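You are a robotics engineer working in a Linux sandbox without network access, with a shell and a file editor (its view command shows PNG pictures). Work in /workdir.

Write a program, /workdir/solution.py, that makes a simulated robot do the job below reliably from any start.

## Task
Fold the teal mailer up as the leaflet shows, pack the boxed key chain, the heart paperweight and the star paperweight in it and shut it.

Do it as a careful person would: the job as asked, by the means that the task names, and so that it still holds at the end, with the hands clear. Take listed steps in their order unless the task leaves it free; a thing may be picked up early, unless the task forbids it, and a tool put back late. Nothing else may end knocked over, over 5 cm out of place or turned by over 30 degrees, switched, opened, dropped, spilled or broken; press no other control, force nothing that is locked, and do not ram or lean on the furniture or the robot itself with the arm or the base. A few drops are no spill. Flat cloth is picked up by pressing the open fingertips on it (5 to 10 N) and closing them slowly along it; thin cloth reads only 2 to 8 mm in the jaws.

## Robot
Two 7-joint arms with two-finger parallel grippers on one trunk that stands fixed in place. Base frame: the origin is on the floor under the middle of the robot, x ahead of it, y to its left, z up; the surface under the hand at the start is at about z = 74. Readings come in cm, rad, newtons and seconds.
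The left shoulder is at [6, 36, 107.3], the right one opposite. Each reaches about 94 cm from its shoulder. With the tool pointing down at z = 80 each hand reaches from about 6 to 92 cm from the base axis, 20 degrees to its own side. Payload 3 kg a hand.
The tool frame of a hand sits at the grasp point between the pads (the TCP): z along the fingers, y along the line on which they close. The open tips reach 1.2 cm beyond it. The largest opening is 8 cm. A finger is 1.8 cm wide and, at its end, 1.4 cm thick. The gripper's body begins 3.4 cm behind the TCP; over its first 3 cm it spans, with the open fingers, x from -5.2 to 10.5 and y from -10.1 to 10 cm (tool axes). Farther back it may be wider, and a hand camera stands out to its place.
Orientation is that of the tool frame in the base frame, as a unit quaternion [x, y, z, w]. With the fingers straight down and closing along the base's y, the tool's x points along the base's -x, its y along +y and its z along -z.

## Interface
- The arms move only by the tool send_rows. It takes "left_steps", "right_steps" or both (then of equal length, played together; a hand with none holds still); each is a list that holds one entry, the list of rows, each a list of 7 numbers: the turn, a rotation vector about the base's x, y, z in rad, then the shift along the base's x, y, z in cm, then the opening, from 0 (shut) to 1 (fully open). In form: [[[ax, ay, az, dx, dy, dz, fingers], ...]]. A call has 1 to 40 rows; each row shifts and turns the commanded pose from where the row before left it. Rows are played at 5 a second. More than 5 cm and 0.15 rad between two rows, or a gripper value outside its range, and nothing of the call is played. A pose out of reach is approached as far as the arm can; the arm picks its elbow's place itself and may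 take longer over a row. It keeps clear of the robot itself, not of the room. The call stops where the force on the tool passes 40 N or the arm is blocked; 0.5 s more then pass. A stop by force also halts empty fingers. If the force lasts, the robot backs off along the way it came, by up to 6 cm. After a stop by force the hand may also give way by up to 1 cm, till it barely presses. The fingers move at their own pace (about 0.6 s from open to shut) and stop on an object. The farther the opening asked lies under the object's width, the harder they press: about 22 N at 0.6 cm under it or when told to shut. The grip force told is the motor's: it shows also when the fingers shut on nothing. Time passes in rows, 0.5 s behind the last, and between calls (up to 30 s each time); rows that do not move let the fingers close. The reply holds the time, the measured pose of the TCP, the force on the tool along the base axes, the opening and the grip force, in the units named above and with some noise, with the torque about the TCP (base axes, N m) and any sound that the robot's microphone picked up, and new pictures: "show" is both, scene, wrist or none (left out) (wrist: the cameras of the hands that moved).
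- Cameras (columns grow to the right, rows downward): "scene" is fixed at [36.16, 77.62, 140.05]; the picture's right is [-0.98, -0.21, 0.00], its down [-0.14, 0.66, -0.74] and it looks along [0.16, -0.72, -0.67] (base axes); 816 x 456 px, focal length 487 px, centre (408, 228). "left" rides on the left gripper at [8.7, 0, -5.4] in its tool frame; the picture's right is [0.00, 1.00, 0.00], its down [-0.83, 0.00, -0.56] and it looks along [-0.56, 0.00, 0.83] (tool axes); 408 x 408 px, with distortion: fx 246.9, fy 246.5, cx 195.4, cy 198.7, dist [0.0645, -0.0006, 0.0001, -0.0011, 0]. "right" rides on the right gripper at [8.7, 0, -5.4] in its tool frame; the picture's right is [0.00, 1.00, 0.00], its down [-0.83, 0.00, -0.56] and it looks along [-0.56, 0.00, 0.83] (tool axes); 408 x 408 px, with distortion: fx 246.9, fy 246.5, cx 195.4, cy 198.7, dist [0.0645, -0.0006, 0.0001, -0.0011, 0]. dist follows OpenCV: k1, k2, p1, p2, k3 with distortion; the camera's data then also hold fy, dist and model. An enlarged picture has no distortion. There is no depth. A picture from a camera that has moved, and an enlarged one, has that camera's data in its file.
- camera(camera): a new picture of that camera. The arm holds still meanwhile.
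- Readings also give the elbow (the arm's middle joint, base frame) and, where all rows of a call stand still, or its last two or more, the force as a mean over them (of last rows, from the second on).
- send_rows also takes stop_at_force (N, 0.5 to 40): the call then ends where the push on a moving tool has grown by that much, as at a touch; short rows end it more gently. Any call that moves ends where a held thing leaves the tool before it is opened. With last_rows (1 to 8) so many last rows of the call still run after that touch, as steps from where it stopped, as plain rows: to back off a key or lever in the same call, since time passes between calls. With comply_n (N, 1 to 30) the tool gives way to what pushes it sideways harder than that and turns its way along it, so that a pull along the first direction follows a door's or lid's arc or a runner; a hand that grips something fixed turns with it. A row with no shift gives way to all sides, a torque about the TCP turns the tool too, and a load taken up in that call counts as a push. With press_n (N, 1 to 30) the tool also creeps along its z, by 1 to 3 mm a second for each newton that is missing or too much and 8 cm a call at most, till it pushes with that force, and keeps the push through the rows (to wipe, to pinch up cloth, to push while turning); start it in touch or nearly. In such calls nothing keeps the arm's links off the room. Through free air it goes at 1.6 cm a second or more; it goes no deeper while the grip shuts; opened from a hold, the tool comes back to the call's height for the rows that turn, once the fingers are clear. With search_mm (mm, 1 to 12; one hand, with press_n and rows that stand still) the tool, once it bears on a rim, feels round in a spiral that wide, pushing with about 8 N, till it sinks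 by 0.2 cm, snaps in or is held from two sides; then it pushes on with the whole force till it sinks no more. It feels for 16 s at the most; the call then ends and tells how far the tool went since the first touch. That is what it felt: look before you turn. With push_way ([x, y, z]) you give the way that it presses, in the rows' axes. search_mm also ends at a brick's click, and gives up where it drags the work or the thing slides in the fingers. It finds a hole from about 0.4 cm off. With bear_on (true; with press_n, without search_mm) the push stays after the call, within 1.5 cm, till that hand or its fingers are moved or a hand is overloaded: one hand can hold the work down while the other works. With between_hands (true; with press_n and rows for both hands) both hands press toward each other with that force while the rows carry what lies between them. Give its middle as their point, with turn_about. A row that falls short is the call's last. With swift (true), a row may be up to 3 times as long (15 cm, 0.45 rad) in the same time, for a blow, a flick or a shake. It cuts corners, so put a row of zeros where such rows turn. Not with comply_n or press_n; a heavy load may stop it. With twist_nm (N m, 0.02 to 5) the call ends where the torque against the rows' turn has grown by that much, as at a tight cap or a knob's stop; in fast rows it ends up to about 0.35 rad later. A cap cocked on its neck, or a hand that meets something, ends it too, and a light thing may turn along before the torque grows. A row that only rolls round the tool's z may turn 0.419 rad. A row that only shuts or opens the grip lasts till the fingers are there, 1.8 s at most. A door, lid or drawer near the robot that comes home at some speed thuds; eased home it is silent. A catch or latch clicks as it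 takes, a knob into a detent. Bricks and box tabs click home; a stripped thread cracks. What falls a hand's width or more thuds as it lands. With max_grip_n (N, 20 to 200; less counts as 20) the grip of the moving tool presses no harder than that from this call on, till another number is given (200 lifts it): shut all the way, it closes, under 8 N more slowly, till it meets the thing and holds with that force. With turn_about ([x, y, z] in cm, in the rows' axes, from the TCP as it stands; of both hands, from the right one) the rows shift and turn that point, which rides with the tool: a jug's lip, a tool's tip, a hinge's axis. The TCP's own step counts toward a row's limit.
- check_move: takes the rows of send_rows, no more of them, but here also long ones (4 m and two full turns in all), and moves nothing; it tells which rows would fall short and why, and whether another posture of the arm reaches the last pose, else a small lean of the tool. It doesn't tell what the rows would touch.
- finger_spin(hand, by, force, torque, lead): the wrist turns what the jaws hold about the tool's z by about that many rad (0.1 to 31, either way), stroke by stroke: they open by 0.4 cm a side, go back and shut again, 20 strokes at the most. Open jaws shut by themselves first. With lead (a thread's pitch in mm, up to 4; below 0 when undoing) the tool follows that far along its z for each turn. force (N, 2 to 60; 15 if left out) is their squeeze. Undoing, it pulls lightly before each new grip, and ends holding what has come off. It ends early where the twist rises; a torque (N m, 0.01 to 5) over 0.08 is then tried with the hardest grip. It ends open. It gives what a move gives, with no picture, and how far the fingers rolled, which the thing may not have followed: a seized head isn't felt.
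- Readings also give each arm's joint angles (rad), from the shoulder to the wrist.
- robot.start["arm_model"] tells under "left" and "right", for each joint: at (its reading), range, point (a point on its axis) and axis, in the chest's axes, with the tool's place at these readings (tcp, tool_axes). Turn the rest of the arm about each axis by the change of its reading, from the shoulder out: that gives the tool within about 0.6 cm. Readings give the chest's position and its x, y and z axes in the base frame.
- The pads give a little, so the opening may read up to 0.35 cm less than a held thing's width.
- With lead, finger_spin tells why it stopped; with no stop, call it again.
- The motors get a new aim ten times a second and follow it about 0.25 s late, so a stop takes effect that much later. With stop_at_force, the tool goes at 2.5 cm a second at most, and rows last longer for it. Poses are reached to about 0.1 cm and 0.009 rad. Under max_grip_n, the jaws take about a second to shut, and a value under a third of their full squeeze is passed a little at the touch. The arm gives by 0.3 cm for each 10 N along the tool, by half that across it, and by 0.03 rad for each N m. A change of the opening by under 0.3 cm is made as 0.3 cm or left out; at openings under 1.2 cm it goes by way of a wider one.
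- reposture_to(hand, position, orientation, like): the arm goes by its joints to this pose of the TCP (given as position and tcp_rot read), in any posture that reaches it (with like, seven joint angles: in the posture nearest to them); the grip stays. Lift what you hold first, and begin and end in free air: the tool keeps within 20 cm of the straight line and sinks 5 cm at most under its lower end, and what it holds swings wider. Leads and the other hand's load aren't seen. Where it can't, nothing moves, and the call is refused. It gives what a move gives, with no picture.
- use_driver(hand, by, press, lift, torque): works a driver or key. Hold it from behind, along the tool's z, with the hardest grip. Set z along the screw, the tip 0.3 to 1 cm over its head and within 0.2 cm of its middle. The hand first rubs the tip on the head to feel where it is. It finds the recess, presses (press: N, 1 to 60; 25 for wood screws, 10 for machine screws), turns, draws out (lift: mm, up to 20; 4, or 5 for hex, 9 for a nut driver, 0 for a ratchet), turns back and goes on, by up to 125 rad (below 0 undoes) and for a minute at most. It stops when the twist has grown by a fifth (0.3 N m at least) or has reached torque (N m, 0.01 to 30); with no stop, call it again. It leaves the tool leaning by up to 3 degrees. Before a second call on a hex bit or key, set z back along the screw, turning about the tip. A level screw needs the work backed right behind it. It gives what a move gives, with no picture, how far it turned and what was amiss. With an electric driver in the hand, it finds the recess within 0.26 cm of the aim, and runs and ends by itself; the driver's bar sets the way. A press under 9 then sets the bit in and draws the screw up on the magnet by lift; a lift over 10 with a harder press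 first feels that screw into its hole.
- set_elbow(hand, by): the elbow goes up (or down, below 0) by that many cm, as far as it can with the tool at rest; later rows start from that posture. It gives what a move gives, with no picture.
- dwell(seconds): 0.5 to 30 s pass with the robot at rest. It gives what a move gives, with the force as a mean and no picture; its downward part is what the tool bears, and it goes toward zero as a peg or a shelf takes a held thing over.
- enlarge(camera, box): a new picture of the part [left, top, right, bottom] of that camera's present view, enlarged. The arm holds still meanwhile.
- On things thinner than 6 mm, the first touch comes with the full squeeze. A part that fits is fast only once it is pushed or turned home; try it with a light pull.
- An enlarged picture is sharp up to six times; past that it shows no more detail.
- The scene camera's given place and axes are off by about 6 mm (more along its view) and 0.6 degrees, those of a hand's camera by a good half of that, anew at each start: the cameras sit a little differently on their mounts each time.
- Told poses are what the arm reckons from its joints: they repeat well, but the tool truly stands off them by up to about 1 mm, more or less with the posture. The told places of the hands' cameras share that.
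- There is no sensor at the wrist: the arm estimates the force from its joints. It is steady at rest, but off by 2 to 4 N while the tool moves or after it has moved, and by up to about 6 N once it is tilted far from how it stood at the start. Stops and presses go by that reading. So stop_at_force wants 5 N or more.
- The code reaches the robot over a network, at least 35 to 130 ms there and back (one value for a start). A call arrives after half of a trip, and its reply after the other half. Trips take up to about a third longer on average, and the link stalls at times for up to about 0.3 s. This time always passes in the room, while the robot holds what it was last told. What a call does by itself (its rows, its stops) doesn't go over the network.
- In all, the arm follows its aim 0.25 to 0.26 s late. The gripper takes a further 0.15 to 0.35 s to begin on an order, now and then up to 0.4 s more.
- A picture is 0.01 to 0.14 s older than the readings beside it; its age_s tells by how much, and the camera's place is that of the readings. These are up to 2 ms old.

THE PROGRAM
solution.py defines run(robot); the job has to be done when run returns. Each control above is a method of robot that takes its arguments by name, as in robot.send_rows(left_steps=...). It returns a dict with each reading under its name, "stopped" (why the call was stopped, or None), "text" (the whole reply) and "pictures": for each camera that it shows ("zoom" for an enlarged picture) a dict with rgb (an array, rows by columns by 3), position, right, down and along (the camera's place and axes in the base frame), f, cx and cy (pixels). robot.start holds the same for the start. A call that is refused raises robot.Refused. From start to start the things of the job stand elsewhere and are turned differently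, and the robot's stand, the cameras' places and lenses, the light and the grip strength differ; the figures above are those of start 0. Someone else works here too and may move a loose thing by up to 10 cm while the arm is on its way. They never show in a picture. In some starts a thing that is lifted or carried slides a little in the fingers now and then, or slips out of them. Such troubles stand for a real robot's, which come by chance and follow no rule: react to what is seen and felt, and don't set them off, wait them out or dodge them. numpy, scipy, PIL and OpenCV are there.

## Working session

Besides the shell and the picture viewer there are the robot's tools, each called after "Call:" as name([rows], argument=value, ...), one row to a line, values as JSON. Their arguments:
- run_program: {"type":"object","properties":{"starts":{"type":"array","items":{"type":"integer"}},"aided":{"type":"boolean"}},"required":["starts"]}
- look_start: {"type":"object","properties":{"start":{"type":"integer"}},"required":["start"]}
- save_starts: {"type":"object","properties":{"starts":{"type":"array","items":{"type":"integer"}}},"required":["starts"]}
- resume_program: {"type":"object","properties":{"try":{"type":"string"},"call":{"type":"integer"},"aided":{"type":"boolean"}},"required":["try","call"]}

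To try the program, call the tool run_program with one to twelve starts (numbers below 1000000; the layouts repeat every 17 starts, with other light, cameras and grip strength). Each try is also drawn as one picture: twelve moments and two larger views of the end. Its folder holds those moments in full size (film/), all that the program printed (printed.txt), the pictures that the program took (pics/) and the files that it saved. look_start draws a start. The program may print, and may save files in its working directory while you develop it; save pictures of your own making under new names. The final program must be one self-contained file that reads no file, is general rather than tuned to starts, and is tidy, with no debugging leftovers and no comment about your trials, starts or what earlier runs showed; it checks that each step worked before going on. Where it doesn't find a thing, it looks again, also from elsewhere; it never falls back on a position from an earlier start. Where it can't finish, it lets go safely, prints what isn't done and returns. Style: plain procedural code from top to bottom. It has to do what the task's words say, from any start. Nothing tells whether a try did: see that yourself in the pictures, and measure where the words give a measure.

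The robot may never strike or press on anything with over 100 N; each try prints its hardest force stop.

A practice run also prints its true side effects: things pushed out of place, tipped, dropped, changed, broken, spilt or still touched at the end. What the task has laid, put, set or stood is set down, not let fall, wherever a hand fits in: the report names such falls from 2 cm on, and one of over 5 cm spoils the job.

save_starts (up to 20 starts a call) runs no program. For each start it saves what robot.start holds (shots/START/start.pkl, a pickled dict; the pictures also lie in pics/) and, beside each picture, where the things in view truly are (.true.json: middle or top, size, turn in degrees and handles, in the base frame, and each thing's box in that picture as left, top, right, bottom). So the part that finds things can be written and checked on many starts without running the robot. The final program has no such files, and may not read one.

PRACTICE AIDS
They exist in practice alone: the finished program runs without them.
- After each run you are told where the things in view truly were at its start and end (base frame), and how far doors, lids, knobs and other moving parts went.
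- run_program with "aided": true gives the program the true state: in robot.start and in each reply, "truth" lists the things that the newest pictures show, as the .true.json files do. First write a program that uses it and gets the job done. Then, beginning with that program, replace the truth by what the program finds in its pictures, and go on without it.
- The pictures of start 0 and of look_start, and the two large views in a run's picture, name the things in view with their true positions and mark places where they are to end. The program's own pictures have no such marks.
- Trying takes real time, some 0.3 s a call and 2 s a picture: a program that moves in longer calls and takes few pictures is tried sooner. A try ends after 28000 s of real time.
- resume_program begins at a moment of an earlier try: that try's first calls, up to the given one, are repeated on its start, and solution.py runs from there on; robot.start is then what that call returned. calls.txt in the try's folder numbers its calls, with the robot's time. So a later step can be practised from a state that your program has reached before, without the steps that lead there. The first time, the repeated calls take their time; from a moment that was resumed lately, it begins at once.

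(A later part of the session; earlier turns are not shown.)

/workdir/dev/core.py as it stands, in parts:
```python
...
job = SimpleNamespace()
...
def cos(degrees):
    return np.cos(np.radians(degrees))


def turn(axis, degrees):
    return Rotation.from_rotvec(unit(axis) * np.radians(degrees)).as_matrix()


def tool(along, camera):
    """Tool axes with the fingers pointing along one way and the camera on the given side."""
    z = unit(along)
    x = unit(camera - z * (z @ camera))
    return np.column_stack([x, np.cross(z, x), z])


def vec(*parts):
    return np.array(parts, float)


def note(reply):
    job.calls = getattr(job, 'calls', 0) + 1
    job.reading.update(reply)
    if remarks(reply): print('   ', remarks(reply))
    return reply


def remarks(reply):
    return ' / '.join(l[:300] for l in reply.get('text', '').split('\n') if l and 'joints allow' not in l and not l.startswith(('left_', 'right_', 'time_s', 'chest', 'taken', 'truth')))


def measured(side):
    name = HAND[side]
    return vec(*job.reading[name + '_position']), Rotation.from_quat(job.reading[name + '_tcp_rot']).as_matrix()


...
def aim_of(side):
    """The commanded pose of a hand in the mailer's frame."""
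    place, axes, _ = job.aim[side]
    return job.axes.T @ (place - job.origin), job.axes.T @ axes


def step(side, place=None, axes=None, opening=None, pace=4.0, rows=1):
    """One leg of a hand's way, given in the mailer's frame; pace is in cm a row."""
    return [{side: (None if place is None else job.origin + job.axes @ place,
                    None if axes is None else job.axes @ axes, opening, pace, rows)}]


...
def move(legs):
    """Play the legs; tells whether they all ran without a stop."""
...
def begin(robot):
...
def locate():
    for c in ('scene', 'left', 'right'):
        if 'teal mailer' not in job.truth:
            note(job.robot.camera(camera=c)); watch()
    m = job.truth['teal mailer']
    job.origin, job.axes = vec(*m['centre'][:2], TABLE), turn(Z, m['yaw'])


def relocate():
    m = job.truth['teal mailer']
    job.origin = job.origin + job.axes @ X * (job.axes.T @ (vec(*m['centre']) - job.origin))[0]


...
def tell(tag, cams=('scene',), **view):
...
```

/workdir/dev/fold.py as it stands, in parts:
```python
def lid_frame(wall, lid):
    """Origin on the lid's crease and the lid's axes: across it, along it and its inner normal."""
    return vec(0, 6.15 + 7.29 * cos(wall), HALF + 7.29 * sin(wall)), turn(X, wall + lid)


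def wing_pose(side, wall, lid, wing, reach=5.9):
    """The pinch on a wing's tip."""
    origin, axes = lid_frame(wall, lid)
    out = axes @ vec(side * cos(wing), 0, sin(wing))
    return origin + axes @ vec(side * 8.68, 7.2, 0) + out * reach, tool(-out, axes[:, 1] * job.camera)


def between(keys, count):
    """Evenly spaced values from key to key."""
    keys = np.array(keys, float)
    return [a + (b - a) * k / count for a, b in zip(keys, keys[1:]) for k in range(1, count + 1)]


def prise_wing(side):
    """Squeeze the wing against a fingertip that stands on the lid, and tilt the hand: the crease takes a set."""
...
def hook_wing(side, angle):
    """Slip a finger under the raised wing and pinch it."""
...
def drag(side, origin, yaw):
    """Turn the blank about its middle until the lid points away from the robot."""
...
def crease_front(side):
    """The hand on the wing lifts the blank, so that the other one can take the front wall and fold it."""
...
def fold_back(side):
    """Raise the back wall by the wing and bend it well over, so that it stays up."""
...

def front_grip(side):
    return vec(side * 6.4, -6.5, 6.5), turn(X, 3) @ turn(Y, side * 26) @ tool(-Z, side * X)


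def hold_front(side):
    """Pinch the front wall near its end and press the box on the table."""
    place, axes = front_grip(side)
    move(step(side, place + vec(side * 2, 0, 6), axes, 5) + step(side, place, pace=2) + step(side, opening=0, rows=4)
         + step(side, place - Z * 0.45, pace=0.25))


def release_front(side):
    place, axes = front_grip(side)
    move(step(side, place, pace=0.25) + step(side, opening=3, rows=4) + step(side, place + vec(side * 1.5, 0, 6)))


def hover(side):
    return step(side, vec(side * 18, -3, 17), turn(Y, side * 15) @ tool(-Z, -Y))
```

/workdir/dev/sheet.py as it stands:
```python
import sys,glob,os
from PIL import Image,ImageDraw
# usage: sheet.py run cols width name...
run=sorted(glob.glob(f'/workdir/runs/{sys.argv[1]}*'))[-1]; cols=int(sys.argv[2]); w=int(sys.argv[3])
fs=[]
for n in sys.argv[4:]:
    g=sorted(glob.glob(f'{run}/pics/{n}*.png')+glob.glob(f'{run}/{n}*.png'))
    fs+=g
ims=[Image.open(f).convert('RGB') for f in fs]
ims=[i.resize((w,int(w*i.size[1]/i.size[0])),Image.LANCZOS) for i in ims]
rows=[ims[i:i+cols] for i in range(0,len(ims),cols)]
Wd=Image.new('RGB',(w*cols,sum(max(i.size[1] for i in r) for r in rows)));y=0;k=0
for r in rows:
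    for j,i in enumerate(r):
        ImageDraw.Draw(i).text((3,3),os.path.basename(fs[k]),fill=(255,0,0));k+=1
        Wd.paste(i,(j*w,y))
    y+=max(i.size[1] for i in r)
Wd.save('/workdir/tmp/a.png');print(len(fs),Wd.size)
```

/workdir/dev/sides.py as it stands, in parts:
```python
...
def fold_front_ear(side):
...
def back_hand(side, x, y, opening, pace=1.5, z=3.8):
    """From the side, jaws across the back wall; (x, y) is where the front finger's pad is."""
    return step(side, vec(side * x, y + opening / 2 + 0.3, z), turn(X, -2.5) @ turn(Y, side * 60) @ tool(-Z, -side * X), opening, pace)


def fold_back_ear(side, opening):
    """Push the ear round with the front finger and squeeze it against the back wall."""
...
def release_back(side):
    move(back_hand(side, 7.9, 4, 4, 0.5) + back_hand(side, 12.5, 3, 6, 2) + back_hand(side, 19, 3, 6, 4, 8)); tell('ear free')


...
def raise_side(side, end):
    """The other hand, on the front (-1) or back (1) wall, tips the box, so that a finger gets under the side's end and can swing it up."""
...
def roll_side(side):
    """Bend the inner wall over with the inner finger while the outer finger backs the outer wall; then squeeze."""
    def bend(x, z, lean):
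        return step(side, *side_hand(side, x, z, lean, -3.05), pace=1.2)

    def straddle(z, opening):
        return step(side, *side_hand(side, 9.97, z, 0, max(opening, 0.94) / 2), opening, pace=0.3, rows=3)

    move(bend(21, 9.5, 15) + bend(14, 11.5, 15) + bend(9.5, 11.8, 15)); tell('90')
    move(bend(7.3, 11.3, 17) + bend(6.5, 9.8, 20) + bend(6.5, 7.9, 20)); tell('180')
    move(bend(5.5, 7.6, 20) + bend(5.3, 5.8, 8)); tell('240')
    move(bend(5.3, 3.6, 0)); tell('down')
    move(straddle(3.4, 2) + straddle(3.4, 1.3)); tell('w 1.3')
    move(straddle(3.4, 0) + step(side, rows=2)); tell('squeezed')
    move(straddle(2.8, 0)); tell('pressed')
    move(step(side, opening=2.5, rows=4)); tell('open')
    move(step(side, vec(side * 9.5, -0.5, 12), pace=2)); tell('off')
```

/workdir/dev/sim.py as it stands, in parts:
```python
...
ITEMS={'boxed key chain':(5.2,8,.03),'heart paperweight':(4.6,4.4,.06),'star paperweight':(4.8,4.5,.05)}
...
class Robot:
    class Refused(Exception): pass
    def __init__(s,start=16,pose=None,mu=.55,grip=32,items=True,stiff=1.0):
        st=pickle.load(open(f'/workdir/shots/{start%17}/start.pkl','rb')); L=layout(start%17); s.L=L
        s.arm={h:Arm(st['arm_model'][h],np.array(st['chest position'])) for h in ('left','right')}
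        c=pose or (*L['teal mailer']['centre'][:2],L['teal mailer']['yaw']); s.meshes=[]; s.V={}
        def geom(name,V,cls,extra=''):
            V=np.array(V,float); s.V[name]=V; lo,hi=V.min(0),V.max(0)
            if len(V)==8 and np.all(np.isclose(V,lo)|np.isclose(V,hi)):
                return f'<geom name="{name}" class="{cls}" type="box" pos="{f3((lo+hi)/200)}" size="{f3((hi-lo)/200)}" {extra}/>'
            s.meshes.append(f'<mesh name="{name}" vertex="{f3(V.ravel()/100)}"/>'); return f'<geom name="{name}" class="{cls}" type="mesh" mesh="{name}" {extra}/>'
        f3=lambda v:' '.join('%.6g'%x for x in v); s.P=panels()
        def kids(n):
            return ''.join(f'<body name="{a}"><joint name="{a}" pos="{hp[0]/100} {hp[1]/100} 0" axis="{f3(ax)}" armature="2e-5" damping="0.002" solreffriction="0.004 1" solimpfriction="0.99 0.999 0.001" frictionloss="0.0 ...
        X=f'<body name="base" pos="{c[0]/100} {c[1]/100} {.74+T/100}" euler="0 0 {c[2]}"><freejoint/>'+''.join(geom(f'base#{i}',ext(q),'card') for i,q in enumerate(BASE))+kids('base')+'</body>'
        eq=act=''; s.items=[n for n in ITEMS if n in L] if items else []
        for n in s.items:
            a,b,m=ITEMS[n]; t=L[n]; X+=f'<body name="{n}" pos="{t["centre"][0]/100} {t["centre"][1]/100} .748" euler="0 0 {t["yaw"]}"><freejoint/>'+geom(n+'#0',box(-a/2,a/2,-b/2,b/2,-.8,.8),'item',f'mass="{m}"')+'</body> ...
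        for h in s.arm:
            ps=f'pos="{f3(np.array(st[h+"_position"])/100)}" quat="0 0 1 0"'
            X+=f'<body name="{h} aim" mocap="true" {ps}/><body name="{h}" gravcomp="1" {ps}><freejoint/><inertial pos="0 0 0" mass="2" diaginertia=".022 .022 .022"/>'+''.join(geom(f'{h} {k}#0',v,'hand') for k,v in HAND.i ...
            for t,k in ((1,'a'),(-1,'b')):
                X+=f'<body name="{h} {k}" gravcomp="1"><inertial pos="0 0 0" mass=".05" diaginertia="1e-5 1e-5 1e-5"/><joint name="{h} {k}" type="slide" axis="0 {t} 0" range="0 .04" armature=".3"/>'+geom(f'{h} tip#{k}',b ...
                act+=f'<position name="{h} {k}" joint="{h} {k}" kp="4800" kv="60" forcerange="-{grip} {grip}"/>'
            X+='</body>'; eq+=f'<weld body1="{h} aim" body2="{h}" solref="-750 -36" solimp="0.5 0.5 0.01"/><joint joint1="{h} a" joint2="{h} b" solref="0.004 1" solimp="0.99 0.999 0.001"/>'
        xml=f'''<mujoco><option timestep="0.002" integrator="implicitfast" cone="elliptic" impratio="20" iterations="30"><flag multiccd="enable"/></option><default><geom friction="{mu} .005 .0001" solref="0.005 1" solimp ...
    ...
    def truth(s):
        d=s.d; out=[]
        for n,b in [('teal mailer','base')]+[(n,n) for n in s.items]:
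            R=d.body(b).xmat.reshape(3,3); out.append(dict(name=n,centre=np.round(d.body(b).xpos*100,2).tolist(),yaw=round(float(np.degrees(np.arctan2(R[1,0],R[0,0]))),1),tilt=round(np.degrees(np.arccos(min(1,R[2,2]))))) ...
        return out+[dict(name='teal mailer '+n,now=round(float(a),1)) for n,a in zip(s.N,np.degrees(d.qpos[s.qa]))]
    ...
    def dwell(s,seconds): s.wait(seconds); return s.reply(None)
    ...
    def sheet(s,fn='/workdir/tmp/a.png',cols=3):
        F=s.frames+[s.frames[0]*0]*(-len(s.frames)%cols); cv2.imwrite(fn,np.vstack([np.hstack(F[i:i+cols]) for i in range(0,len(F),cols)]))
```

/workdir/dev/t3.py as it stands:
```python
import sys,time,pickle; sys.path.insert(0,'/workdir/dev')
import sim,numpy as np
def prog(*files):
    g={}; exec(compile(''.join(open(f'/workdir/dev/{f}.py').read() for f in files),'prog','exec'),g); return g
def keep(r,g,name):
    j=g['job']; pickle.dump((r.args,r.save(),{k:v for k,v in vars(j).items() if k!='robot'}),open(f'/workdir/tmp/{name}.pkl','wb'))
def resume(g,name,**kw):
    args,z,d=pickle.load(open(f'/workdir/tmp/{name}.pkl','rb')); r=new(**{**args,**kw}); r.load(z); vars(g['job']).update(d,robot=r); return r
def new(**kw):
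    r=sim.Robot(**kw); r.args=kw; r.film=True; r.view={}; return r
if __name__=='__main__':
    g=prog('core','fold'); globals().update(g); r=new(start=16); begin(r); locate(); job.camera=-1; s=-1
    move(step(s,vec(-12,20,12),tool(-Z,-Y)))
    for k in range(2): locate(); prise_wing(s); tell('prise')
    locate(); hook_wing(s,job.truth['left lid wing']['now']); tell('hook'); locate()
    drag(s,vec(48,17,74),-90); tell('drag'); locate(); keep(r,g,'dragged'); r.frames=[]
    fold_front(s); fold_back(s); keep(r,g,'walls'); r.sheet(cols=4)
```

Call:
resume_program(try="040_start16", call=89, aided=true)

```text
start 16: the program crashed; ended at 178 s after 36 calls; force stops 1, the hardest at 43 N; side effects: mailer back is still touched; mailer right back ear is still touched; mailer left inner is still touched; mailer right dust is still touched; picture: runs/043_start16/film.png
truly, at the start (base frame, cm): teal mailer middle [47.7, 18.1, 74.1], turned -97.0 degrees; boxed key chain middle [43.9, -17.2, 74.8], turned -28.0 degrees; teal mailer inside top [48.1, 18.1, 74.3], turned -97.0 degrees; heart paperweight middle [59.8, -3.9, 74.8], turned 58.0 degrees; star paperweight middle [68.2, -5.8, 74.8], turned -126.0 degrees; teal mailer left back ear middle [58.7, 29.2, 74.1], turned to 0.0 degrees (shut 90.0, open 0.0); teal mailer back wall middle [57.4, 17.0, 74.1], turned to -0.0 degrees (shut 90.0, open 0.0); teal mailer left lid wing middle [68.3, 27.2, 74.1], turned to 0.0 degrees (shut 90.0, open 0.0); teal mailer left outer wall middle [49.2, 31.5, 74.1], turned to 0.0 degrees (shut 90.0, open 0.0); teal mailer lid middle [67.0, 15.8, 74.1], turned to -0.0 degrees (shut 90.0, open 0.0); teal mailer left wall top middle [49.7, 35.5, 74.1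], turned to 0.0 degrees (shut 90.0, open 0.0); teal mailer left inner wall middle [50.2, 39.4, 74.1], turned to 0.0 degrees (shut 90.0, open 0.0); teal mailer tuck flap middle [76.2, 14.7, 74.1], turned to -0.0 degrees (shut 90.0, open 0.0); teal mailer left front ear middle [39.5, 31.4, 74.1], turned to -0.0 degrees (shut 90.0, open 0.0); teal mailer right back ear middle [55.8, 4.8, 74.1], turned to 0.0 degrees (shut 90.0, open 0.0); teal mailer right lid wing middle [65.6, 4.5, 74.1], turned to 0.0 degrees (shut 90.0, open 0.0)
truly, at the end (base frame, cm): teal mailer middle [48.6, 17.2, 74.1], turned -93.0 degrees; teal mailer inside top [49.0, 17.2, 74.3], turned -93.0 degrees; teal mailer right back ear middle [54.3, 10.2, 77.7], turned to 172.0 degrees (shut 90.0, open 0.0); teal mailer left front ear middle [45.4, 26.6, 77.8], turned to 94.5 degrees (shut 90.0, open 0.0); teal mailer back wall middle [55.0, 16.9, 77.8], turned to 86.9 degrees (shut 90.0, open 0.0); teal mailer left inner wall middle [49.1, 27.8, 81.2], turned to 74.0 degrees (shut 90.0, open 0.0); teal mailer front wall middle [42.2, 17.5, 77.8], turned to 86.2 degrees (shut 90.0, open 0.0); teal mailer right outer wall middle [48.0, 3.7, 74.2], turned to 0.1 degrees (shut 90.0, open 0.0); teal mailer right lid wing middle [59.5, 5.3, 85.0], turned to 1.4 degrees (shut 90.0, open 0.0); teal mailer left wall top middle [49.3, 31.4, 80.3], turned to 44.0 degrees (shut 90.0, open 0.0); teal mailer left outer wall middle [49.2, 29.2, 77.1], turned to 53.0 degrees (shut 90.0, open 0.0); teal mailer lid middle [60.1, 16.7, 84.9], turned to -51.5 degrees (shut 90.0, open 0.0); teal mailer left back ear middle [52.6, 26.2, 77.8], turned to 97.1 degrees (shut 90.0, open 0.0); teal mailer left lid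 wing middle [59.7, 27.7, 86.2], turned to 33.6 degrees (shut 90.0, open 0.0); teal mailer tuck flap middle [67.6, 16.4, 90.3], turned to 0.8 degrees (shut 90.0, open 0.0); mailer leaflet middle [90.9, 14.5, 87.3], turned -99.0 degrees
truly, parts that move: teal mailer left back ear turns from 90 (shut) to 0 (open) degrees: 0 at the start, 0 to 103.5 on the way, 97.1 at the end; teal mailer back wall turns from 90 (shut) to 0 (open) degrees: -0 at the start, -0 to 90.8 on the way, 86.9 at the end; teal mailer left lid wing turns from 90 (shut) to 0 (open) degrees: 0 at the start, 0 to 33.6 on the way, 33.6 at the end; teal mailer left outer wall turns from 90 (shut) to 0 (open) degrees: 0 at the start, 0 to 90.3 on the way, 53 at the end; teal mailer lid turns from 90 (shut) to 0 (open) degrees: -0 at the start, -52.1 to -0 on the way, -51.5 at the end; teal mailer left wall top turns from 90 (shut) to 0 (open) degrees: 0 at the start, 0 to 98.3 on the way, 44 at the end; teal mailer left inner wall turns from 90 (shut) to 0 (open) degrees: 0 at the start, 0 to 109.8 on the way, 74 at the end; teal mailer tuck flap turns from 90 (shut) to 0 (open) degrees: -0 at the start, -0 to 0.8 on the way, 0.8 at the end
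,0.4,0.2 -2/0 | B87 lt8 li7 lo14 | L 0,1,0 w6.48 R -1,-0,21 w0.58 
#11 151 upright: d 0.1,0.4,0.2 -2/0 | lo90 rfe-28 | L -1,-1,1 w6.48 R 0,-2,22 w0.58 
#13 153 let go: d 0.1,0.4,0.2 -2/0 | lt1 li1 lo45 | L -0,1,-0 w3.28 R 5,-4,20 w0.56 
#15 157 90: d 0.1,0.5,0.2 -2/0 | lt9 li8 lo86 | L -1,-2,-0 w3.26 R 5,-4,18 w0.56 
#17 159 180: d 0.1,0.5,0.1 -2/0 | lt88 li14 | L 1,-0,3 w3.28 R 4,-2,18 w0.56 
#19 160 240: d 0.1,0.5,0.2 -2/0 | lt93 li37 lbe93 lo90 | L 0,0,1 w3.29 R 4,-4,18 w0.56 
#21 162 down: d 0.1,0.5,0.2 -2/0 | lt98 li51 lbe92 | L -2,-1,4 w3.31 R 2,-2,17 w0.56 
#23 164 w 1.3: d 0.0,0.5,0.1 -2/0 | lt74 li98 lbe90 | L 3,-1,8 w1.48 R -0,1,17 w0.56 
#25 166 squeezed: d 0.1,0.5,0.1 -2/0 | lt70 li110 | L 1,-2,6 w0.92 R 1,-0,18 w0.56 
#27 168 pressed: d 0.1,0.5,0.1 -2/0 |  | L 1,-6,21 w0.92 R 1,0,16 w0.56 
#29 170 open: d 0.1,0.5,0.2 -2/0 | li97 | L 1,-2,0 w2.50 R 2,-1,17 w0.56 
#31 172 off: d 0.0,0.5,0.2 -2/0 | lt52 li62 lo51 lfe88 | L -0,-1,-0 w2.50 R 1,0,17 w0.56 
#33 172 look: d 0.0,0.5,0.2 -2/0 |  | L -0,-1,-0 w2.50 R 1,0,17 w0.56 
    stops so far: 1, the hardest at 43 N / stopped in row 17 (left hand): the force on the tool passed its limit at 43 N (the readings are from after the stop); the commanded pose is now the measured one
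stopped: stopped in row 17 (left hand): the force on the tool passed its limit at 43 N (the readings are from after the stop); the commanded pose is now the measured one
#36 178 STOP: d 0.0,0.7,0.1 -3/0 | lt44 li74 lbe97 lo53 lfe94 | L 0,-0,6 w4.99 R 1,0,2 w0.56 
Traceback (most recent call last):
  File "solution.py", line 397, in run
    move(hover(s)); hold_front(s); tell('holds'); release_back(-s); move(hover(-s)); relocate(); tell('look', ('scene', 'right'))
                    ~~~~~~~~~~^^^
  File "solution.py", line 286, in hold_front
    move(step(side, place + vec(side * 2, 0, 6), axes, 5) + step(side, place, pace=2) + step(side, opening=0, rows=4)
    ~~~~^^^^^^^^^^^^^^^^^^^^^^^^^^^^^^^^^^^^^^^^^^^^^^^^^^^^^^^^^^^^^^^^^^^^^^^^^^^^^^^^^^^^^^^^^^^^^^^^^^^^^^^^^^^^^
  File "solution.py", line 109, in move
    tell('STOP'); raise Failed('stop')
                  ^^^^^^^^^^^^^^^^^^^^
<run_path>.Failed: stop
```

```bash
cd /workdir/dev; grep -n "straddle(" ../runs/040_start16/solution.py | cut -c1-200; cat > m5.py <<'E'


def run(robot):
    begin(robot); locate(); job.camera = -1; s = -1
    print(aim_of(s)[0].round(2), aim_of(s)[1].round(2))
    p = aim_of(s)[0]
    move(step(s, p + Z * 0.7, pace=0.2)); tell('up', ('scene', 'left'))
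    move(step(s, opening=5, rows=4)); tell('open', ('scene', 'left'))
    move(step(s, p + Z * 9, pace=2)); tell('off', ('scene', 'left'))
    move(step(s, vec(-2, 2, 14), turn(Y, 10) @ tool(-Z, -Y))); tell('off', ('scene', 'left'))
    note(robot.dwell(seconds=8)); tell('later', ('scene', 'left'))
E
cat core.py fold.py sides.py m5.py > ../solution.py
```

```text
(no output)
```

Call:
resume_program(try="040_start16", call=119, aided=true)

```text
start 16: the program ran to its end; ended at 183 s after 15 calls; force stops 1, the hardest at 40 N; side effects: mailer back is still touched; mailer right back ear is still touched; mailer right dust is still touched; picture: runs/044_start16/film.png
truly, at the start (base frame, cm): teal mailer middle [47.7, 18.1, 74.1], turned -97.0 degrees; boxed key chain middle [43.9, -17.2, 74.8], turned -28.0 degrees; teal mailer inside top [48.1, 18.1, 74.3], turned -97.0 degrees; heart paperweight middle [59.8, -3.9, 74.8], turned 58.0 degrees; star paperweight middle [68.2, -5.8, 74.8], turned -126.0 degrees; teal mailer left back ear middle [58.7, 29.2, 74.1], turned to 0.0 degrees (shut 90.0, open 0.0); teal mailer back wall middle [57.4, 17.0, 74.1], turned to -0.0 degrees (shut 90.0, open 0.0); teal mailer left lid wing middle [68.3, 27.2, 74.1], turned to 0.0 degrees (shut 90.0, open 0.0); teal mailer left outer wall middle [49.2, 31.5, 74.1], turned to 0.0 degrees (shut 90.0, open 0.0); teal mailer lid middle [67.0, 15.8, 74.1], turned to -0.0 degrees (shut 90.0, open 0.0); teal mailer left wall top middle [49.7, 35.5, 74.1], turned to 0.0 degrees (shut 90.0, open 0.0); teal mailer left inner wall middle [50.2, 39.4, 74.1], turned to 0.0 degrees (shut 90.0, open 0.0); teal mailer tuck flap middle [76.2, 14.7, 74.1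], turned to -0.0 degrees (shut 90.0, open 0.0); teal mailer left front ear middle [39.5, 31.4, 74.1], turned to -0.0 degrees (shut 90.0, open 0.0); teal mailer right back ear middle [55.8, 4.8, 74.1], turned to 0.0 degrees (shut 90.0, open 0.0); teal mailer right lid wing middle [65.6, 4.5, 74.1], turned to 0.0 degrees (shut 90.0, open 0.0)
truly, at the end (base frame, cm): teal mailer middle [48.6, 17.3, 74.2], turned -93.0 degrees; boxed key chain middle [43.9, -17.2, 74.8], turned -28.0 degrees; teal mailer inside top [49.0, 17.2, 74.3], turned -93.0 degrees; teal mailer right back ear middle [54.2, 10.3, 77.7], turned to 172.0 degrees (shut 90.0, open 0.0); teal mailer back wall middle [54.9, 17.0, 77.8], turned to 88.1 degrees (shut 90.0, open 0.0); teal mailer right outer wall middle [48.0, 3.8, 74.2], turned to 0.1 degrees (shut 90.0, open 0.0); teal mailer right lid wing middle [59.3, 5.3, 85.0], turned to 1.4 degrees (shut 90.0, open 0.0); teal mailer lid middle [59.9, 16.8, 85.0], turned to -52.0 degrees (shut 90.0, open 0.0); teal mailer left wall top middle [49.1, 26.8, 81.5], turned to 91.8 degrees (shut 90.0, open 0.0); teal mailer left lid wing middle [59.5, 27.8, 86.2], turned to 33.6 degrees (shut 90.0, open 0.0); teal mailer left inner wall middle [49.0, 26.4, 77.9], turned to 87.7 degrees (shut 90.0, open 0.0); teal mailer left back ear middle [52.5, 26.6, 77.8], turned to 89.5 degrees (shut 90.0, open 0.0); teal mailer left outer wall middle [49.1, 27.1, 77.8], turned to 89.6 degrees (shut 90.0, open 0.0); teal mailer front wall middle [42.4, 17.5, 77.8], turned to 88.0 degrees (shut 90.0, open 0.0); teal mailer left front ear middle [45.6, 26.9, 77.8], turned to 89.5 degrees (shut 90.0, open 0.0); teal mailer right front ear middle [40.3, 5.8, 77.7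], turned to -34.2 degrees (shut 90.0, open 0.0)
truly, parts that move: teal mailer left back ear turns from 90 (shut) to 0 (open) degrees: 0 at the start, 0 to 103.5 on the way, 89.5 at the end; teal mailer back wall turns from 90 (shut) to 0 (open) degrees: -0 at the start, -0 to 88.1 on the way, 88.1 at the end; teal mailer left lid wing turns from 90 (shut) to 0 (open) degrees: 0 at the start, 0 to 33.6 on the way, 33.6 at the end; teal mailer left outer wall turns from 90 (shut) to 0 (open) degrees: 0 at the start, 0 to 90.6 on the way, 89.6 at the end; teal mailer lid turns from 90 (shut) to 0 (open) degrees: -0 at the start, -52.1 to -0 on the way, -52 at the end; teal mailer left wall top turns from 90 (shut) to 0 (open) degrees: 0 at the start, 0 to 98.8 on the way, 91.8 at the end; teal mailer left inner wall turns from 90 (shut) to 0 (open) degrees: 0 at the start, 0 to 107.8 on the way, 87.7 at the end; teal mailer tuck flap turns from 90 (shut) to 0 (open) degrees: -0 at the start, -0 to 0.8 on the way, 0.8 at the end
[-9.42 -1.56  4.18] [[ 0.03 -1.   -0.01]
 [-1.   -0.03 -0.  ]
 [ 0.    0.01 -1.  ]]
    stops so far: 1, the hardest at 40 N
#3 169 up: d -0.0,0.1,0.2 0/0 | rbe172 li88 lo90 lfe90 lt92 lbe90 B88 F88 lid-52 lw34 | L -0,-1,-0 w2.50 R 0,-0,-0 w0.56 
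    stops so far: 1, the hardest at 40 N
#6 171 open: d -0.0,0.1,0.2 0/0 |  | L -0,-1,-0 w5.00 R 0,-0,-0 w0.56 
    stops so far: 1, the hardest at 40 N
#9 172 off: d -0.1,0.1,0.2 0/0 | rfe-34 | L -1,-1,-1 w5.00 R 0,-0,-1 w0.58 
    stops so far: 1, the hardest at 40 N
#12 174 off: d -0.0,0.1,0.2 -1/0 |  | L -2,-1,-0 w5.00 R -0,-0,-1 w0.58 
    stops so far: 1, the hardest at 40 N
#15 183 later: d -0.1,0.1,0.2 -1/0 |  | L -1,-1,0 w5.00 R -0,-0,-1 w0.58
```

```bash
cd /workdir/dev; sed -n '/^def roll_side/,/^def run/p' ../runs/040_start16/solution.py | cut -c1-190; python sheet.py 044 2 500 $(ls ../runs/044_start16/pics | grep left.png | sed -n '2p;$p' | sed 's/.png//')
```

```text
def roll_side(side):
    """Bend the inner wall over with the inner finger while the outer finger backs the outer wall; then squeeze."""
    def bend(x, z, lean):
        return step(side, *side_hand(side, x, z, lean, -3.05), pace=1.2)

    move(bend(21, 9.5, 15) + bend(14, 11.5, 15) + bend(9.5, 11.8, 15)); tell('90')
    move(bend(7.3, 11.3, 15) + bend(5.9, 9.8, 15)); tell('150')
    move(bend(5.3, 8, 15)); tell('180')
    move(bend(5.3, 5.8, 7)); tell('240')
    move(bend(5.3, 3.6, 0)); tell('down')
    move(step(side, *side_hand(side, 9.97, 3.6, 0, 1), 2, rows=3)); tell('w 2')
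    move(step(side, *side_hand(side, 9.97, 3.6, 0, 0.65), 1.3, rows=3)); tell('w 1.3'); print(job.reading['text'][-200:])
    move(step(side, *side_hand(side, 9.97, 3.6, 0, 0.47), opening=0, rows=4)); tell('squeezed'); print(job.reading['text'][-200:])
    move(step(side, *side_hand(side, 9.97, 2.7, 0, 0.47), pace=0.2)); tell('pressed'); print(job.reading['text'][-200:])
    move(step(side, opening=2.5, rows=4)); tell('open'); print(job.reading['text'][-200:])
    move(step(side, vec(side * 9.5, -0.5, 12))); tell('off')


def run(robot):
2 (1000, 500)
```

View /workdir/tmp/a.png

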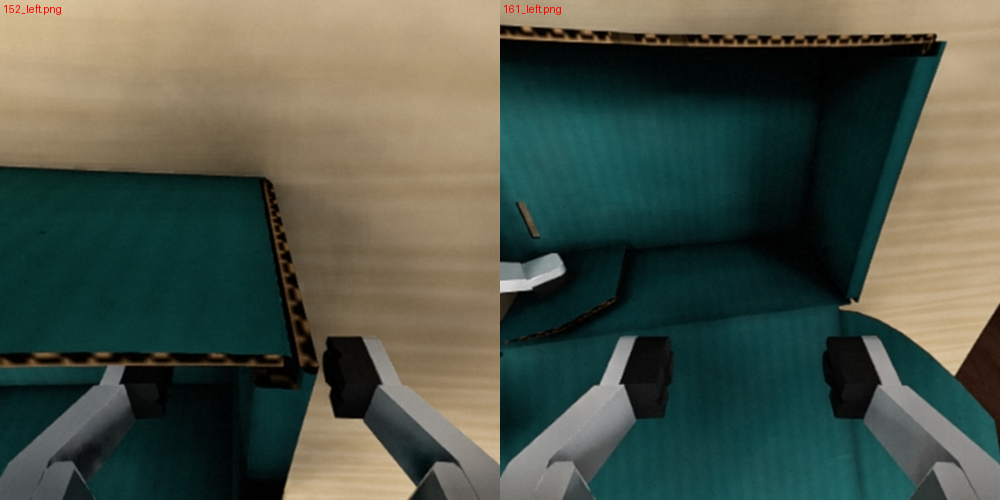

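```bash
cd /workdir/dev; sed -i "s/'taken', 'truth'/'taken', 'truth', 'stops so far'/" core.py; cat > m5.py <<'E'


def run(robot):
    begin(robot); locate(); job.camera = -1; s = -1
    p, a = aim_of(s); print(p.round(2)); job.aim[s] = (job.origin + job.axes @ vec(p[0], p[1], 4.6), job.aim[s][1], 1.3); job.aim[1] = (*job.aim[1][:2], 0)
    move(step(s, vec(-9.5, p[1], 4.6), opening=0.9, rows=5)); tell('0.9', ('scene', 'left'))
    for z in np.arange(4.4, 2.9, -0.2):
        move(step(s, vec(-9.5, p[1], z), pace=0.2)); tell('%.1f is %.2f' % (z, measured(s)[0][2] - 74), ('scene', 'left'))
        if job.reading['left_ft_force'][2] > 20: break
    move(step(s, vec(-9.5, p[1], z + 0.3), pace=0.2) + step(s, opening=2.5, rows=4)); tell('open', ('scene', 'left'))
    move(step(s, vec(-9.5, p[1], 12), pace=2)); tell('off', ('scene', 'left'))
    side = s
    move(hover(s)); hold_front(s); tell('holds'); release_back(-s); move(hover(-s)); relocate(); tell('look', ('scene', 'right'))
    fold_front_ear(-s); raise_side(-s, -1)
E
cat core.py fold.py sides.py m5.py > ../solution.py
```

```text
(no output)
```

Call:
resume_program(try="043_start16", call=112, aided=true)

```text
start 16: the program ran to its end; ended at 218 s after 52 calls; force stops 0; side effects: mailer front is still touched; picture: runs/045_start16/film.png
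truly, at the start (base frame, cm): teal mailer middle [47.7, 18.1, 74.1], turned -97.0 degrees; boxed key chain middle [43.9, -17.2, 74.8], turned -28.0 degrees; teal mailer inside top [48.1, 18.1, 74.3], turned -97.0 degrees; heart paperweight middle [59.8, -3.9, 74.8], turned 58.0 degrees; star paperweight middle [68.2, -5.8, 74.8], turned -126.0 degrees; teal mailer left back ear middle [58.7, 29.2, 74.1], turned to 0.0 degrees (shut 90.0, open 0.0); teal mailer back wall middle [57.4, 17.0, 74.1], turned to -0.0 degrees (shut 90.0, open 0.0); teal mailer left lid wing middle [68.3, 27.2, 74.1], turned to 0.0 degrees (shut 90.0, open 0.0); teal mailer left outer wall middle [49.2, 31.5, 74.1], turned to 0.0 degrees (shut 90.0, open 0.0); teal mailer lid middle [67.0, 15.8, 74.1], turned to -0.0 degrees (shut 90.0, open 0.0); teal mailer left wall top middle [49.7, 35.5, 74.1], turned to 0.0 degrees (shut 90.0, open 0.0); teal mailer left inner wall middle [50.2, 39.4, 74.1], turned to 0.0 degrees (shut 90.0, open 0.0); teal mailer tuck flap middle [76.2, 14.7, 74.1], turned to -0.0 degrees (shut 90.0, open 0.0); teal mailer left front ear middle [39.5, 31.4, 74.1], turned to -0.0 degrees (shut 90.0, open 0.0); teal mailer right back ear middle [55.8, 4.8, 74.1], turned to 0.0 degrees (shut 90.0, open 0.0); teal mailer right lid wing middle [65.6, 4.5, 74.1], turned to 0.0 degrees (shut 90.0, open 0.0)
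truly, at the end (base frame, cm): teal mailer middle [48.3, 17.2, 74.3], turned -92.0 degrees; boxed key chain middle [43.9, -17.2, 74.8], turned -28.0 degrees; teal mailer inside top [48.7, 17.2, 74.5], turned -92.0 degrees; heart paperweight middle [59.7, -2.8, 74.8], turned 56.0 degrees; star paperweight middle [68.2, -5.8, 74.8], turned -126.0 degrees; teal mailer left front ear middle [45.0, 26.8, 77.8], turned to 89.5 degrees (shut 90.0, open 0.0); teal mailer left wall top middle [48.3, 26.7, 81.6], turned to 88.5 degrees (shut 90.0, open 0.0); teal mailer front wall middle [42.0, 17.3, 77.8], turned to 89.4 degrees (shut 90.0, open 0.0); teal mailer left inner wall middle [48.4, 26.3, 78.1], turned to 91.0 degrees (shut 90.0, open 0.0); teal mailer left outer wall middle [48.5, 27.0, 78.0], turned to 89.6 degrees (shut 90.0, open 0.0); teal mailer right inner wall middle [47.5, -0.7, 82.6], turned to 1.4 degrees (shut 90.0, open 0.0); teal mailer right wall top middle [47.7, 1.9, 79.7], turned to 1.3 degrees (shut 90.0, open 0.0); teal mailer back wall middle [54.5, 17.0, 78.2], turned to 87.9 degrees (shut 90.0, open 0.0); teal mailer right front ear middle [44.5, 7.7, 77.8], turned to 89.1 degrees (shut 90.0, open 0.0); teal mailer right outer wall middle [47.9, 4.7, 76.9], turned to 44.7 degrees (shut 90.0, open 0.0); teal mailer left lid wing middle [58.6, 27.9, 86.7], turned to 33.6 degrees (shut 90.0, open 0.0)
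truly, parts that move: teal mailer left back ear turns from 90 (shut) to 0 (open) degrees: 0 at the start, 0 to 103.5 on the way, 89.5 at the end; teal mailer back wall turns from 90 (shut) to 0 (open) degrees: -0 at the start, -0 to 90.8 on the way, 87.9 at the end; teal mailer left lid wing turns from 90 (shut) to 0 (open) degrees: 0 at the start, 0 to 33.6 on the way, 33.6 at the end; teal mailer left outer wall turns from 90 (shut) to 0 (open) degrees: 0 at the start, 0 to 90.3 on the way, 89.6 at the end; teal mailer lid turns from 90 (shut) to 0 (open) degrees: -0 at the start, -52.1 to -0 on the way, -51.6 at the end; teal mailer left wall top turns from 90 (shut) to 0 (open) degrees: 0 at the start, 0 to 98.3 on the way, 88.5 at the end; teal mailer left inner wall turns from 90 (shut) to 0 (open) degrees: 0 at the start, 0 to 102.3 on the way, 91 at the end; teal mailer tuck flap turns from 90 (shut) to 0 (open) degrees: -0 at the start, -0 to 0.8 on the way, 0.8 at the end
[-9.3  -1.15  4.52]
#3 166 0.9: d 0.1,0.0,0.1 0/0 | rbe172 li102 lo90 lfe90 lt78 lbe90 B87 F86 lid-52 lw34 | L 2,-2,6 w0.97 R -1,0,18 w0.56 
    heard: click, click
#6 167 4.4 is 4.69: d 0.1,0.0,0.1 0/0 | li100 lt80 | L 3,-3,8 w0.97 R 1,-0,17 w0.56 
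#9 168 4.2 is 4.51: d 0.1,0.0,0.1 0/0 |  | L 2,-3,9 w0.99 R 1,-1,17 w0.56 
#12 169 4.0 is 4.34: d 0.1,0.0,0.1 0/0 |  | L 2,-2,9 w0.99 R 1,-1,17 w0.56 
#15 170 3.8 is 4.30: d 0.1,0.0,0.1 0/0 |  | L 1,-3,12 w0.97 R 2,-1,17 w0.56 
#18 172 3.6 is 4.28: d 0.1,0.0,0.1 0/0 |  | L 1,-5,18 w0.97 R 1,-0,16 w0.56 
#21 173 3.4 is 4.23: d 0.1,0.0,0.1 0/0 | li94 lt87 F88 | L 1,-7,22 w0.99 R 1,-1,16 w0.56 
#24 175 open: d 0.1,0.0,0.1 0/0 | li91 lt89 | L 1,-4,15 w2.48 R 1,-1,17 w0.56 
#27 177 off: d 0.0,0.0,0.2 0/0 |  | L -1,-1,0 w2.48 R 2,-1,17 w0.56 
#30 186 holds: d 0.0,0.0,0.1 0/0 |  | L 1,-1,13 w0.29 R 0,-1,16 w0.56 
#32 188 ear free: d 0.0,0.0,0.2 0/0 | rbe104 | L 1,-2,15 w0.29 R -1,-1,-0 w5.96 
#35 191 look: d 0.0,0.0,0.2 0/0 | rfe-28 | L 4,-1,15 w0.29 R 1,0,-0 w5.96 
#37 194 ear ready: d 0.0,0.0,0.2 0/0 |  | L -0,-1,17 w0.29 R 0,0,-0 w0.00 
#39 199 ear in: d 0.0,0.0,0.2 0/1 | rfe159 | L -1,-1,16 w0.29 R -0,1,-0 w0.00 
#41 201 ear free: d 0.0,0.0,0.2 0/0 | rfe89 | L -1,-0,15 w0.29 R -0,-0,-1 w0.00 
#44 206 lifted: d 0.1,0.8,3.1 0/21 | ro-6 F90 ri2 | L 1,-1,-2 w0.29 R 0,0,4 w6.50 
#46 208 under: d -0.0,0.8,3.1 0/21 |  | L -1,-0,-2 w0.29 R 2,-1,3 w6.48 
#48 211 down: d 0.0,-0.1,0.4 1/2 | ro14 rt7 ri6 | L 1,-1,10 w0.29 R 0,0,-2 w6.50 
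#50 216 upright: d 0.0,-0.1,0.3 0/2 | ro90 | L 1,-2,13 w0.29 R 2,0,0 w6.50 
#52 218 let go: d 0.0,-0.1,0.3 0/2 | ro45 rt1 ri1 | L 0,-1,11 w0.29 R -0,-0,0 w3.28
```

```bash
cd /workdir/dev
python - <<'E'
s=open('sim.py').read()
s=s.replace("items=True,stiff=1.0):","items=True,stiff=1.0,spots=None):")
s=s.replace("a,b,m=ITEMS[n]; t=L[n];","a,b,m=ITEMS[n]; t=L[n] if not spots else dict(centre=spots[s.items.index(n)][:2],yaw=spots[s.items.index(n)][2]);")
open('sim.py','w').write(s)
s=open('sides.py').read()
a=s.index("    move(straddle(3.4, 2)")
s=s[:a]+'''    move(straddle(3.4, 2) + straddle(3.4, 0.9) + step(side, rows=3)); tell('w 0.9')
    move(straddle(2.3, 0.9)); tell('pressed')
    move(straddle(2.6, 0.9) + step(side, opening=2.5, rows=4) + step(side, vec(side * 9.5, -0.5, 12), pace=2)); tell('off')
'''
open('sides.py','w').write(s)
s=open('fold.py').read()
s=s.replace("def wing_pose(side, wall, lid, wing, reach=5.9):","def wing_pose(side, wall, lid, wing, reach=5.9, camera=None):").replace("axes[:, 1] * job.camera)","axes[:, 1] * (camera or job.camera))")
s=s.replace("def front_grip(side):","def front_grip(side, wall=87):").replace("turn(X, 3) @ turn(Y, side * 26)","turn(X, 90 - wall) @ turn(Y, side * 26)").replace("vec(side * 6.4, -6.5, 6.5)","vec(side * 6.4, -6.15 - 6.3 * cos(wall), 6.5)")
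s=s.replace("def hold_front(side):","def hold_front(side, wall):").replace('''    place, axes = front_grip(side)
    move(step(side, place + vec''','''    place, axes = front_grip(side, wall)
    move(step(side, place + vec''')
open('fold.py','w').write(s)
E
cat > lid.py <<'E'


def fold_wing(side, start, camera=1):
    """Break the wing's crease with a pinch, then squeeze the wing almost flat on the lid, so that it stays square."""
    wall, lid = 88, -48
    origin, axes = lid_frame(wall, lid)

    def pinch(angle, reach=5.7, opening=None):
        return step(side, *wing_pose(side, wall, lid, angle, reach, camera), opening, pace=2.5)

    def straddle(x, height, opening, pace=1.2):
        place = origin + axes @ vec(side * (x + 1.2), 7.2, height - opening / 2)
        return step(side, place, tool(-side * X, axes[:, 1] * camera), opening, pace)

    move(pinch(start + 35, 13, 6) + pinch(start, 11) + pinch(start) + pinch(start, opening=0) + step(side, rows=4)); tell('wing pinched')
    move(sum((pinch(*key) for key in between([[start], [98]], 8)), []) + step(side, rows=6)); tell('wing 98')
    move(sum((pinch(*key) for key in between([[98], [58]], 3)), []) + pinch(58, opening=3) + step(side, rows=3) + pinch(50, 10)); tell('wing free')
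    move(straddle(17, 4.5, 6.5, 3) + straddle(14.5, 3.2, 6.5) + straddle(8, 3.2, 6.5)); tell('wing 100')
    move(straddle(6.5, 3.2, 4, 0.5) + straddle(4.8, 2.4, 2.7, 0.6) + straddle(4.8, 1.35, 1.5, 0.3) + step(side, rows=15)); tell('wing squeezed')
    move(straddle(5.5, 3, 4, 0.5) + straddle(9.5, 3.5, 6) + straddle(15, 4.5, 6, 3)); tell('wing done')
E
cat > m1.py <<'E'


def stage1(s):
    move(step(s, vec(-12, 20, 12), tool(-Z, -Y))); tell('over')
    for k in range(2):
        locate(); prise_wing(s); tell('prise', ('scene', 'left'))
    locate(); hook_wing(s, job.truth['left lid wing']['now']); tell('hook'); locate()
    drag(s, vec(48, 10, 74), -90); tell('drag'); locate()


def stage2(s):
    crease_front(s); hold_front(-s, 87); tell('holds'); fold_back(s); relocate()
    move(hover(s))
    fold_front_ear(s); fold_back_ear(s, 0); move(back_hand(s, 7.9, 6, 0, .2, 3.4)); release_front(-s); tell('front free'); move(hover(-s))
    fold_back_ear(-s, 0); move(back_hand(-s, 7.9, 6, 0, .2, 3.3)); release_back(s); move(back_hand(-s, 7.9, 6, 0, .2, 3.1)); relocate()
    raise_side(s, 1); roll_side(s)


def stage3(s):
    move(hover(s)); fold_wing(s, 33)


def stage4(s):
    move(hover(s)); hold_front(s, 88.5); tell('holds'); release_back(-s); move(hover(-s)); relocate()
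    fold_front_ear(-s); raise_side(-s, -1); roll_side(-s)


def stage5(s):
    move(hover(-s)); fold_wing(-s, 8)
E
cat > ts.py <<'E'
from t3 import *
a,b=int(sys.argv[1]),int(sys.argv[2])
g=prog('core','fold','sides','lid','m1'); globals().update(g)
if a==1: r=new(start=16,pose=(48,10,-90),spots=[(44,-34,0),(53,-34,0),(44,-43,0)]); begin(r); locate(); job.camera=-1
else: r=resume(g,'s%d'%(a-1))
if len(sys.argv)>3: r.view=eval(sys.argv[3])
try:
    for k in range(a,b+1): r.frames=[]; g['stage%d'%k](-1); keep(r,g,'s%d'%k)
finally: r.sheet(cols=4)
E
python ts.py 1 2 2>&1 | grep -E "\[|off|Error|Fail|w 0.9|pressed" | cut -c1-170; python ts.py 3 3 "dict(eye=(-55,-20,45),at=(0,8,9))" | cut -c1-190
```

```text
#31  72 138: d -0.1,0.1,0.1 0/0 | B137 lid-99 lfe-33 lbe-2 lw30 rfe-33 rbe-2 | L -6,1,4 w0.27 R 0,1,11 w0.27 [l q2 1.1]
#35  80 ear ready: d -0.0,0.2,0.2 -0/0 | lbe-0 rbe-0 | L 0,0,0 w-0.32 R 0,1,10 w0.27 [l q4 0.1]
#36  86 ear in: d -0.0,0.1,0.2 -0/0 | B69 lid-54 lfe160 lw31 rfe-32 | L -1,1,0 w-0.33 R 0,1,9 w0.27 L.shank>l front ear:1 [l q4 1.4]
#64 150 w 0.9: d -0.0,-0.1,0.1 0/0 | lbe90 lt84 li89 | L 4,1,3 w1.38 R 0,-1,10 w0.28 R.palm>r lid wing:3 R.bracket>r lid wing:3
#65 151 pressed: d -0.0,-0.1,0.1 0/0 |  | L 5,0,23 w1.39 R 0,-1,9 w0.28 R.palm>r lid wing:3 R.bracket>r lid wing:3 L.palm>l wall top:12
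#66 154 off: d -0.0,-0.1,0.2 0/0 | lbe92 lo47 lt54 li51 | L 0,0,0 w2.50 R 0,-1,9 w0.28 R.palm>r lid wing:4 R.bracket>r lid wing:3 L.palm>l wall top:11
#68 163 wing pinched: d -0.2,0.2,0.2 -1/0 | lid-62 lbe94 lw48 lt52 li49 rw14 | L -5,-1,4 w0.51 R 2,-0,8 w0.30 R.palm>r lid wing:6 R.bracket>r lid wing:12
#69 166 wing 98: d -0.2,0.2,0.2 -1/0 | lid-59 lw96 rw10 | L 0,1,2 w0.28 R 2,0,7 w0.28 R.palm>r lid wing:8 R.bracket>r lid wing:14 [l q5 0.2]
#70 169 wing free: d -0.2,0.2,0.1 -1/0 | lid-62 lw55 | L 0,0,0 w3.00 R 2,1,7 w0.28 R.palm>r lid wing:7 R.bracket>r lid wing:9 [l q5 0.8]
#71 173 wing 100: d -0.2,0.2,0.1 -1/0 | lid-64 lbe96 rw13 | L 0,0,0 w6.50 R 2,1,7 w0.28 R.palm>r lid wing:4 R.bracket>r lid wing:4
stopped: force 40 N in row 5
#72 175 STOP: d 0.6,0.7,0.3 -6/1 | B91 lid-53 lw45 lt50 rw3 | L -13,3,4 w3.12 R 12,-3,-1 w0.28 L.palm>l lid wing:18 L.shank>l lid wing:35 R.palm>r lid wing:7 R.bracket>r lid wing:16Traceback (most recent call last):
  File "/workdir/dev/ts.py", line 8, in <module>
    for k in range(a,b+1): r.frames=[]; g['stage%d'%k](-1); keep(r,g,'s%d'%k)
                                        ~~~~~~~~~~~~~~^^^^
  File "prog", line 427, in stage3
  File "prog", line 406, in fold_wing
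  File "prog", line 109, in move
Failed: stop
```

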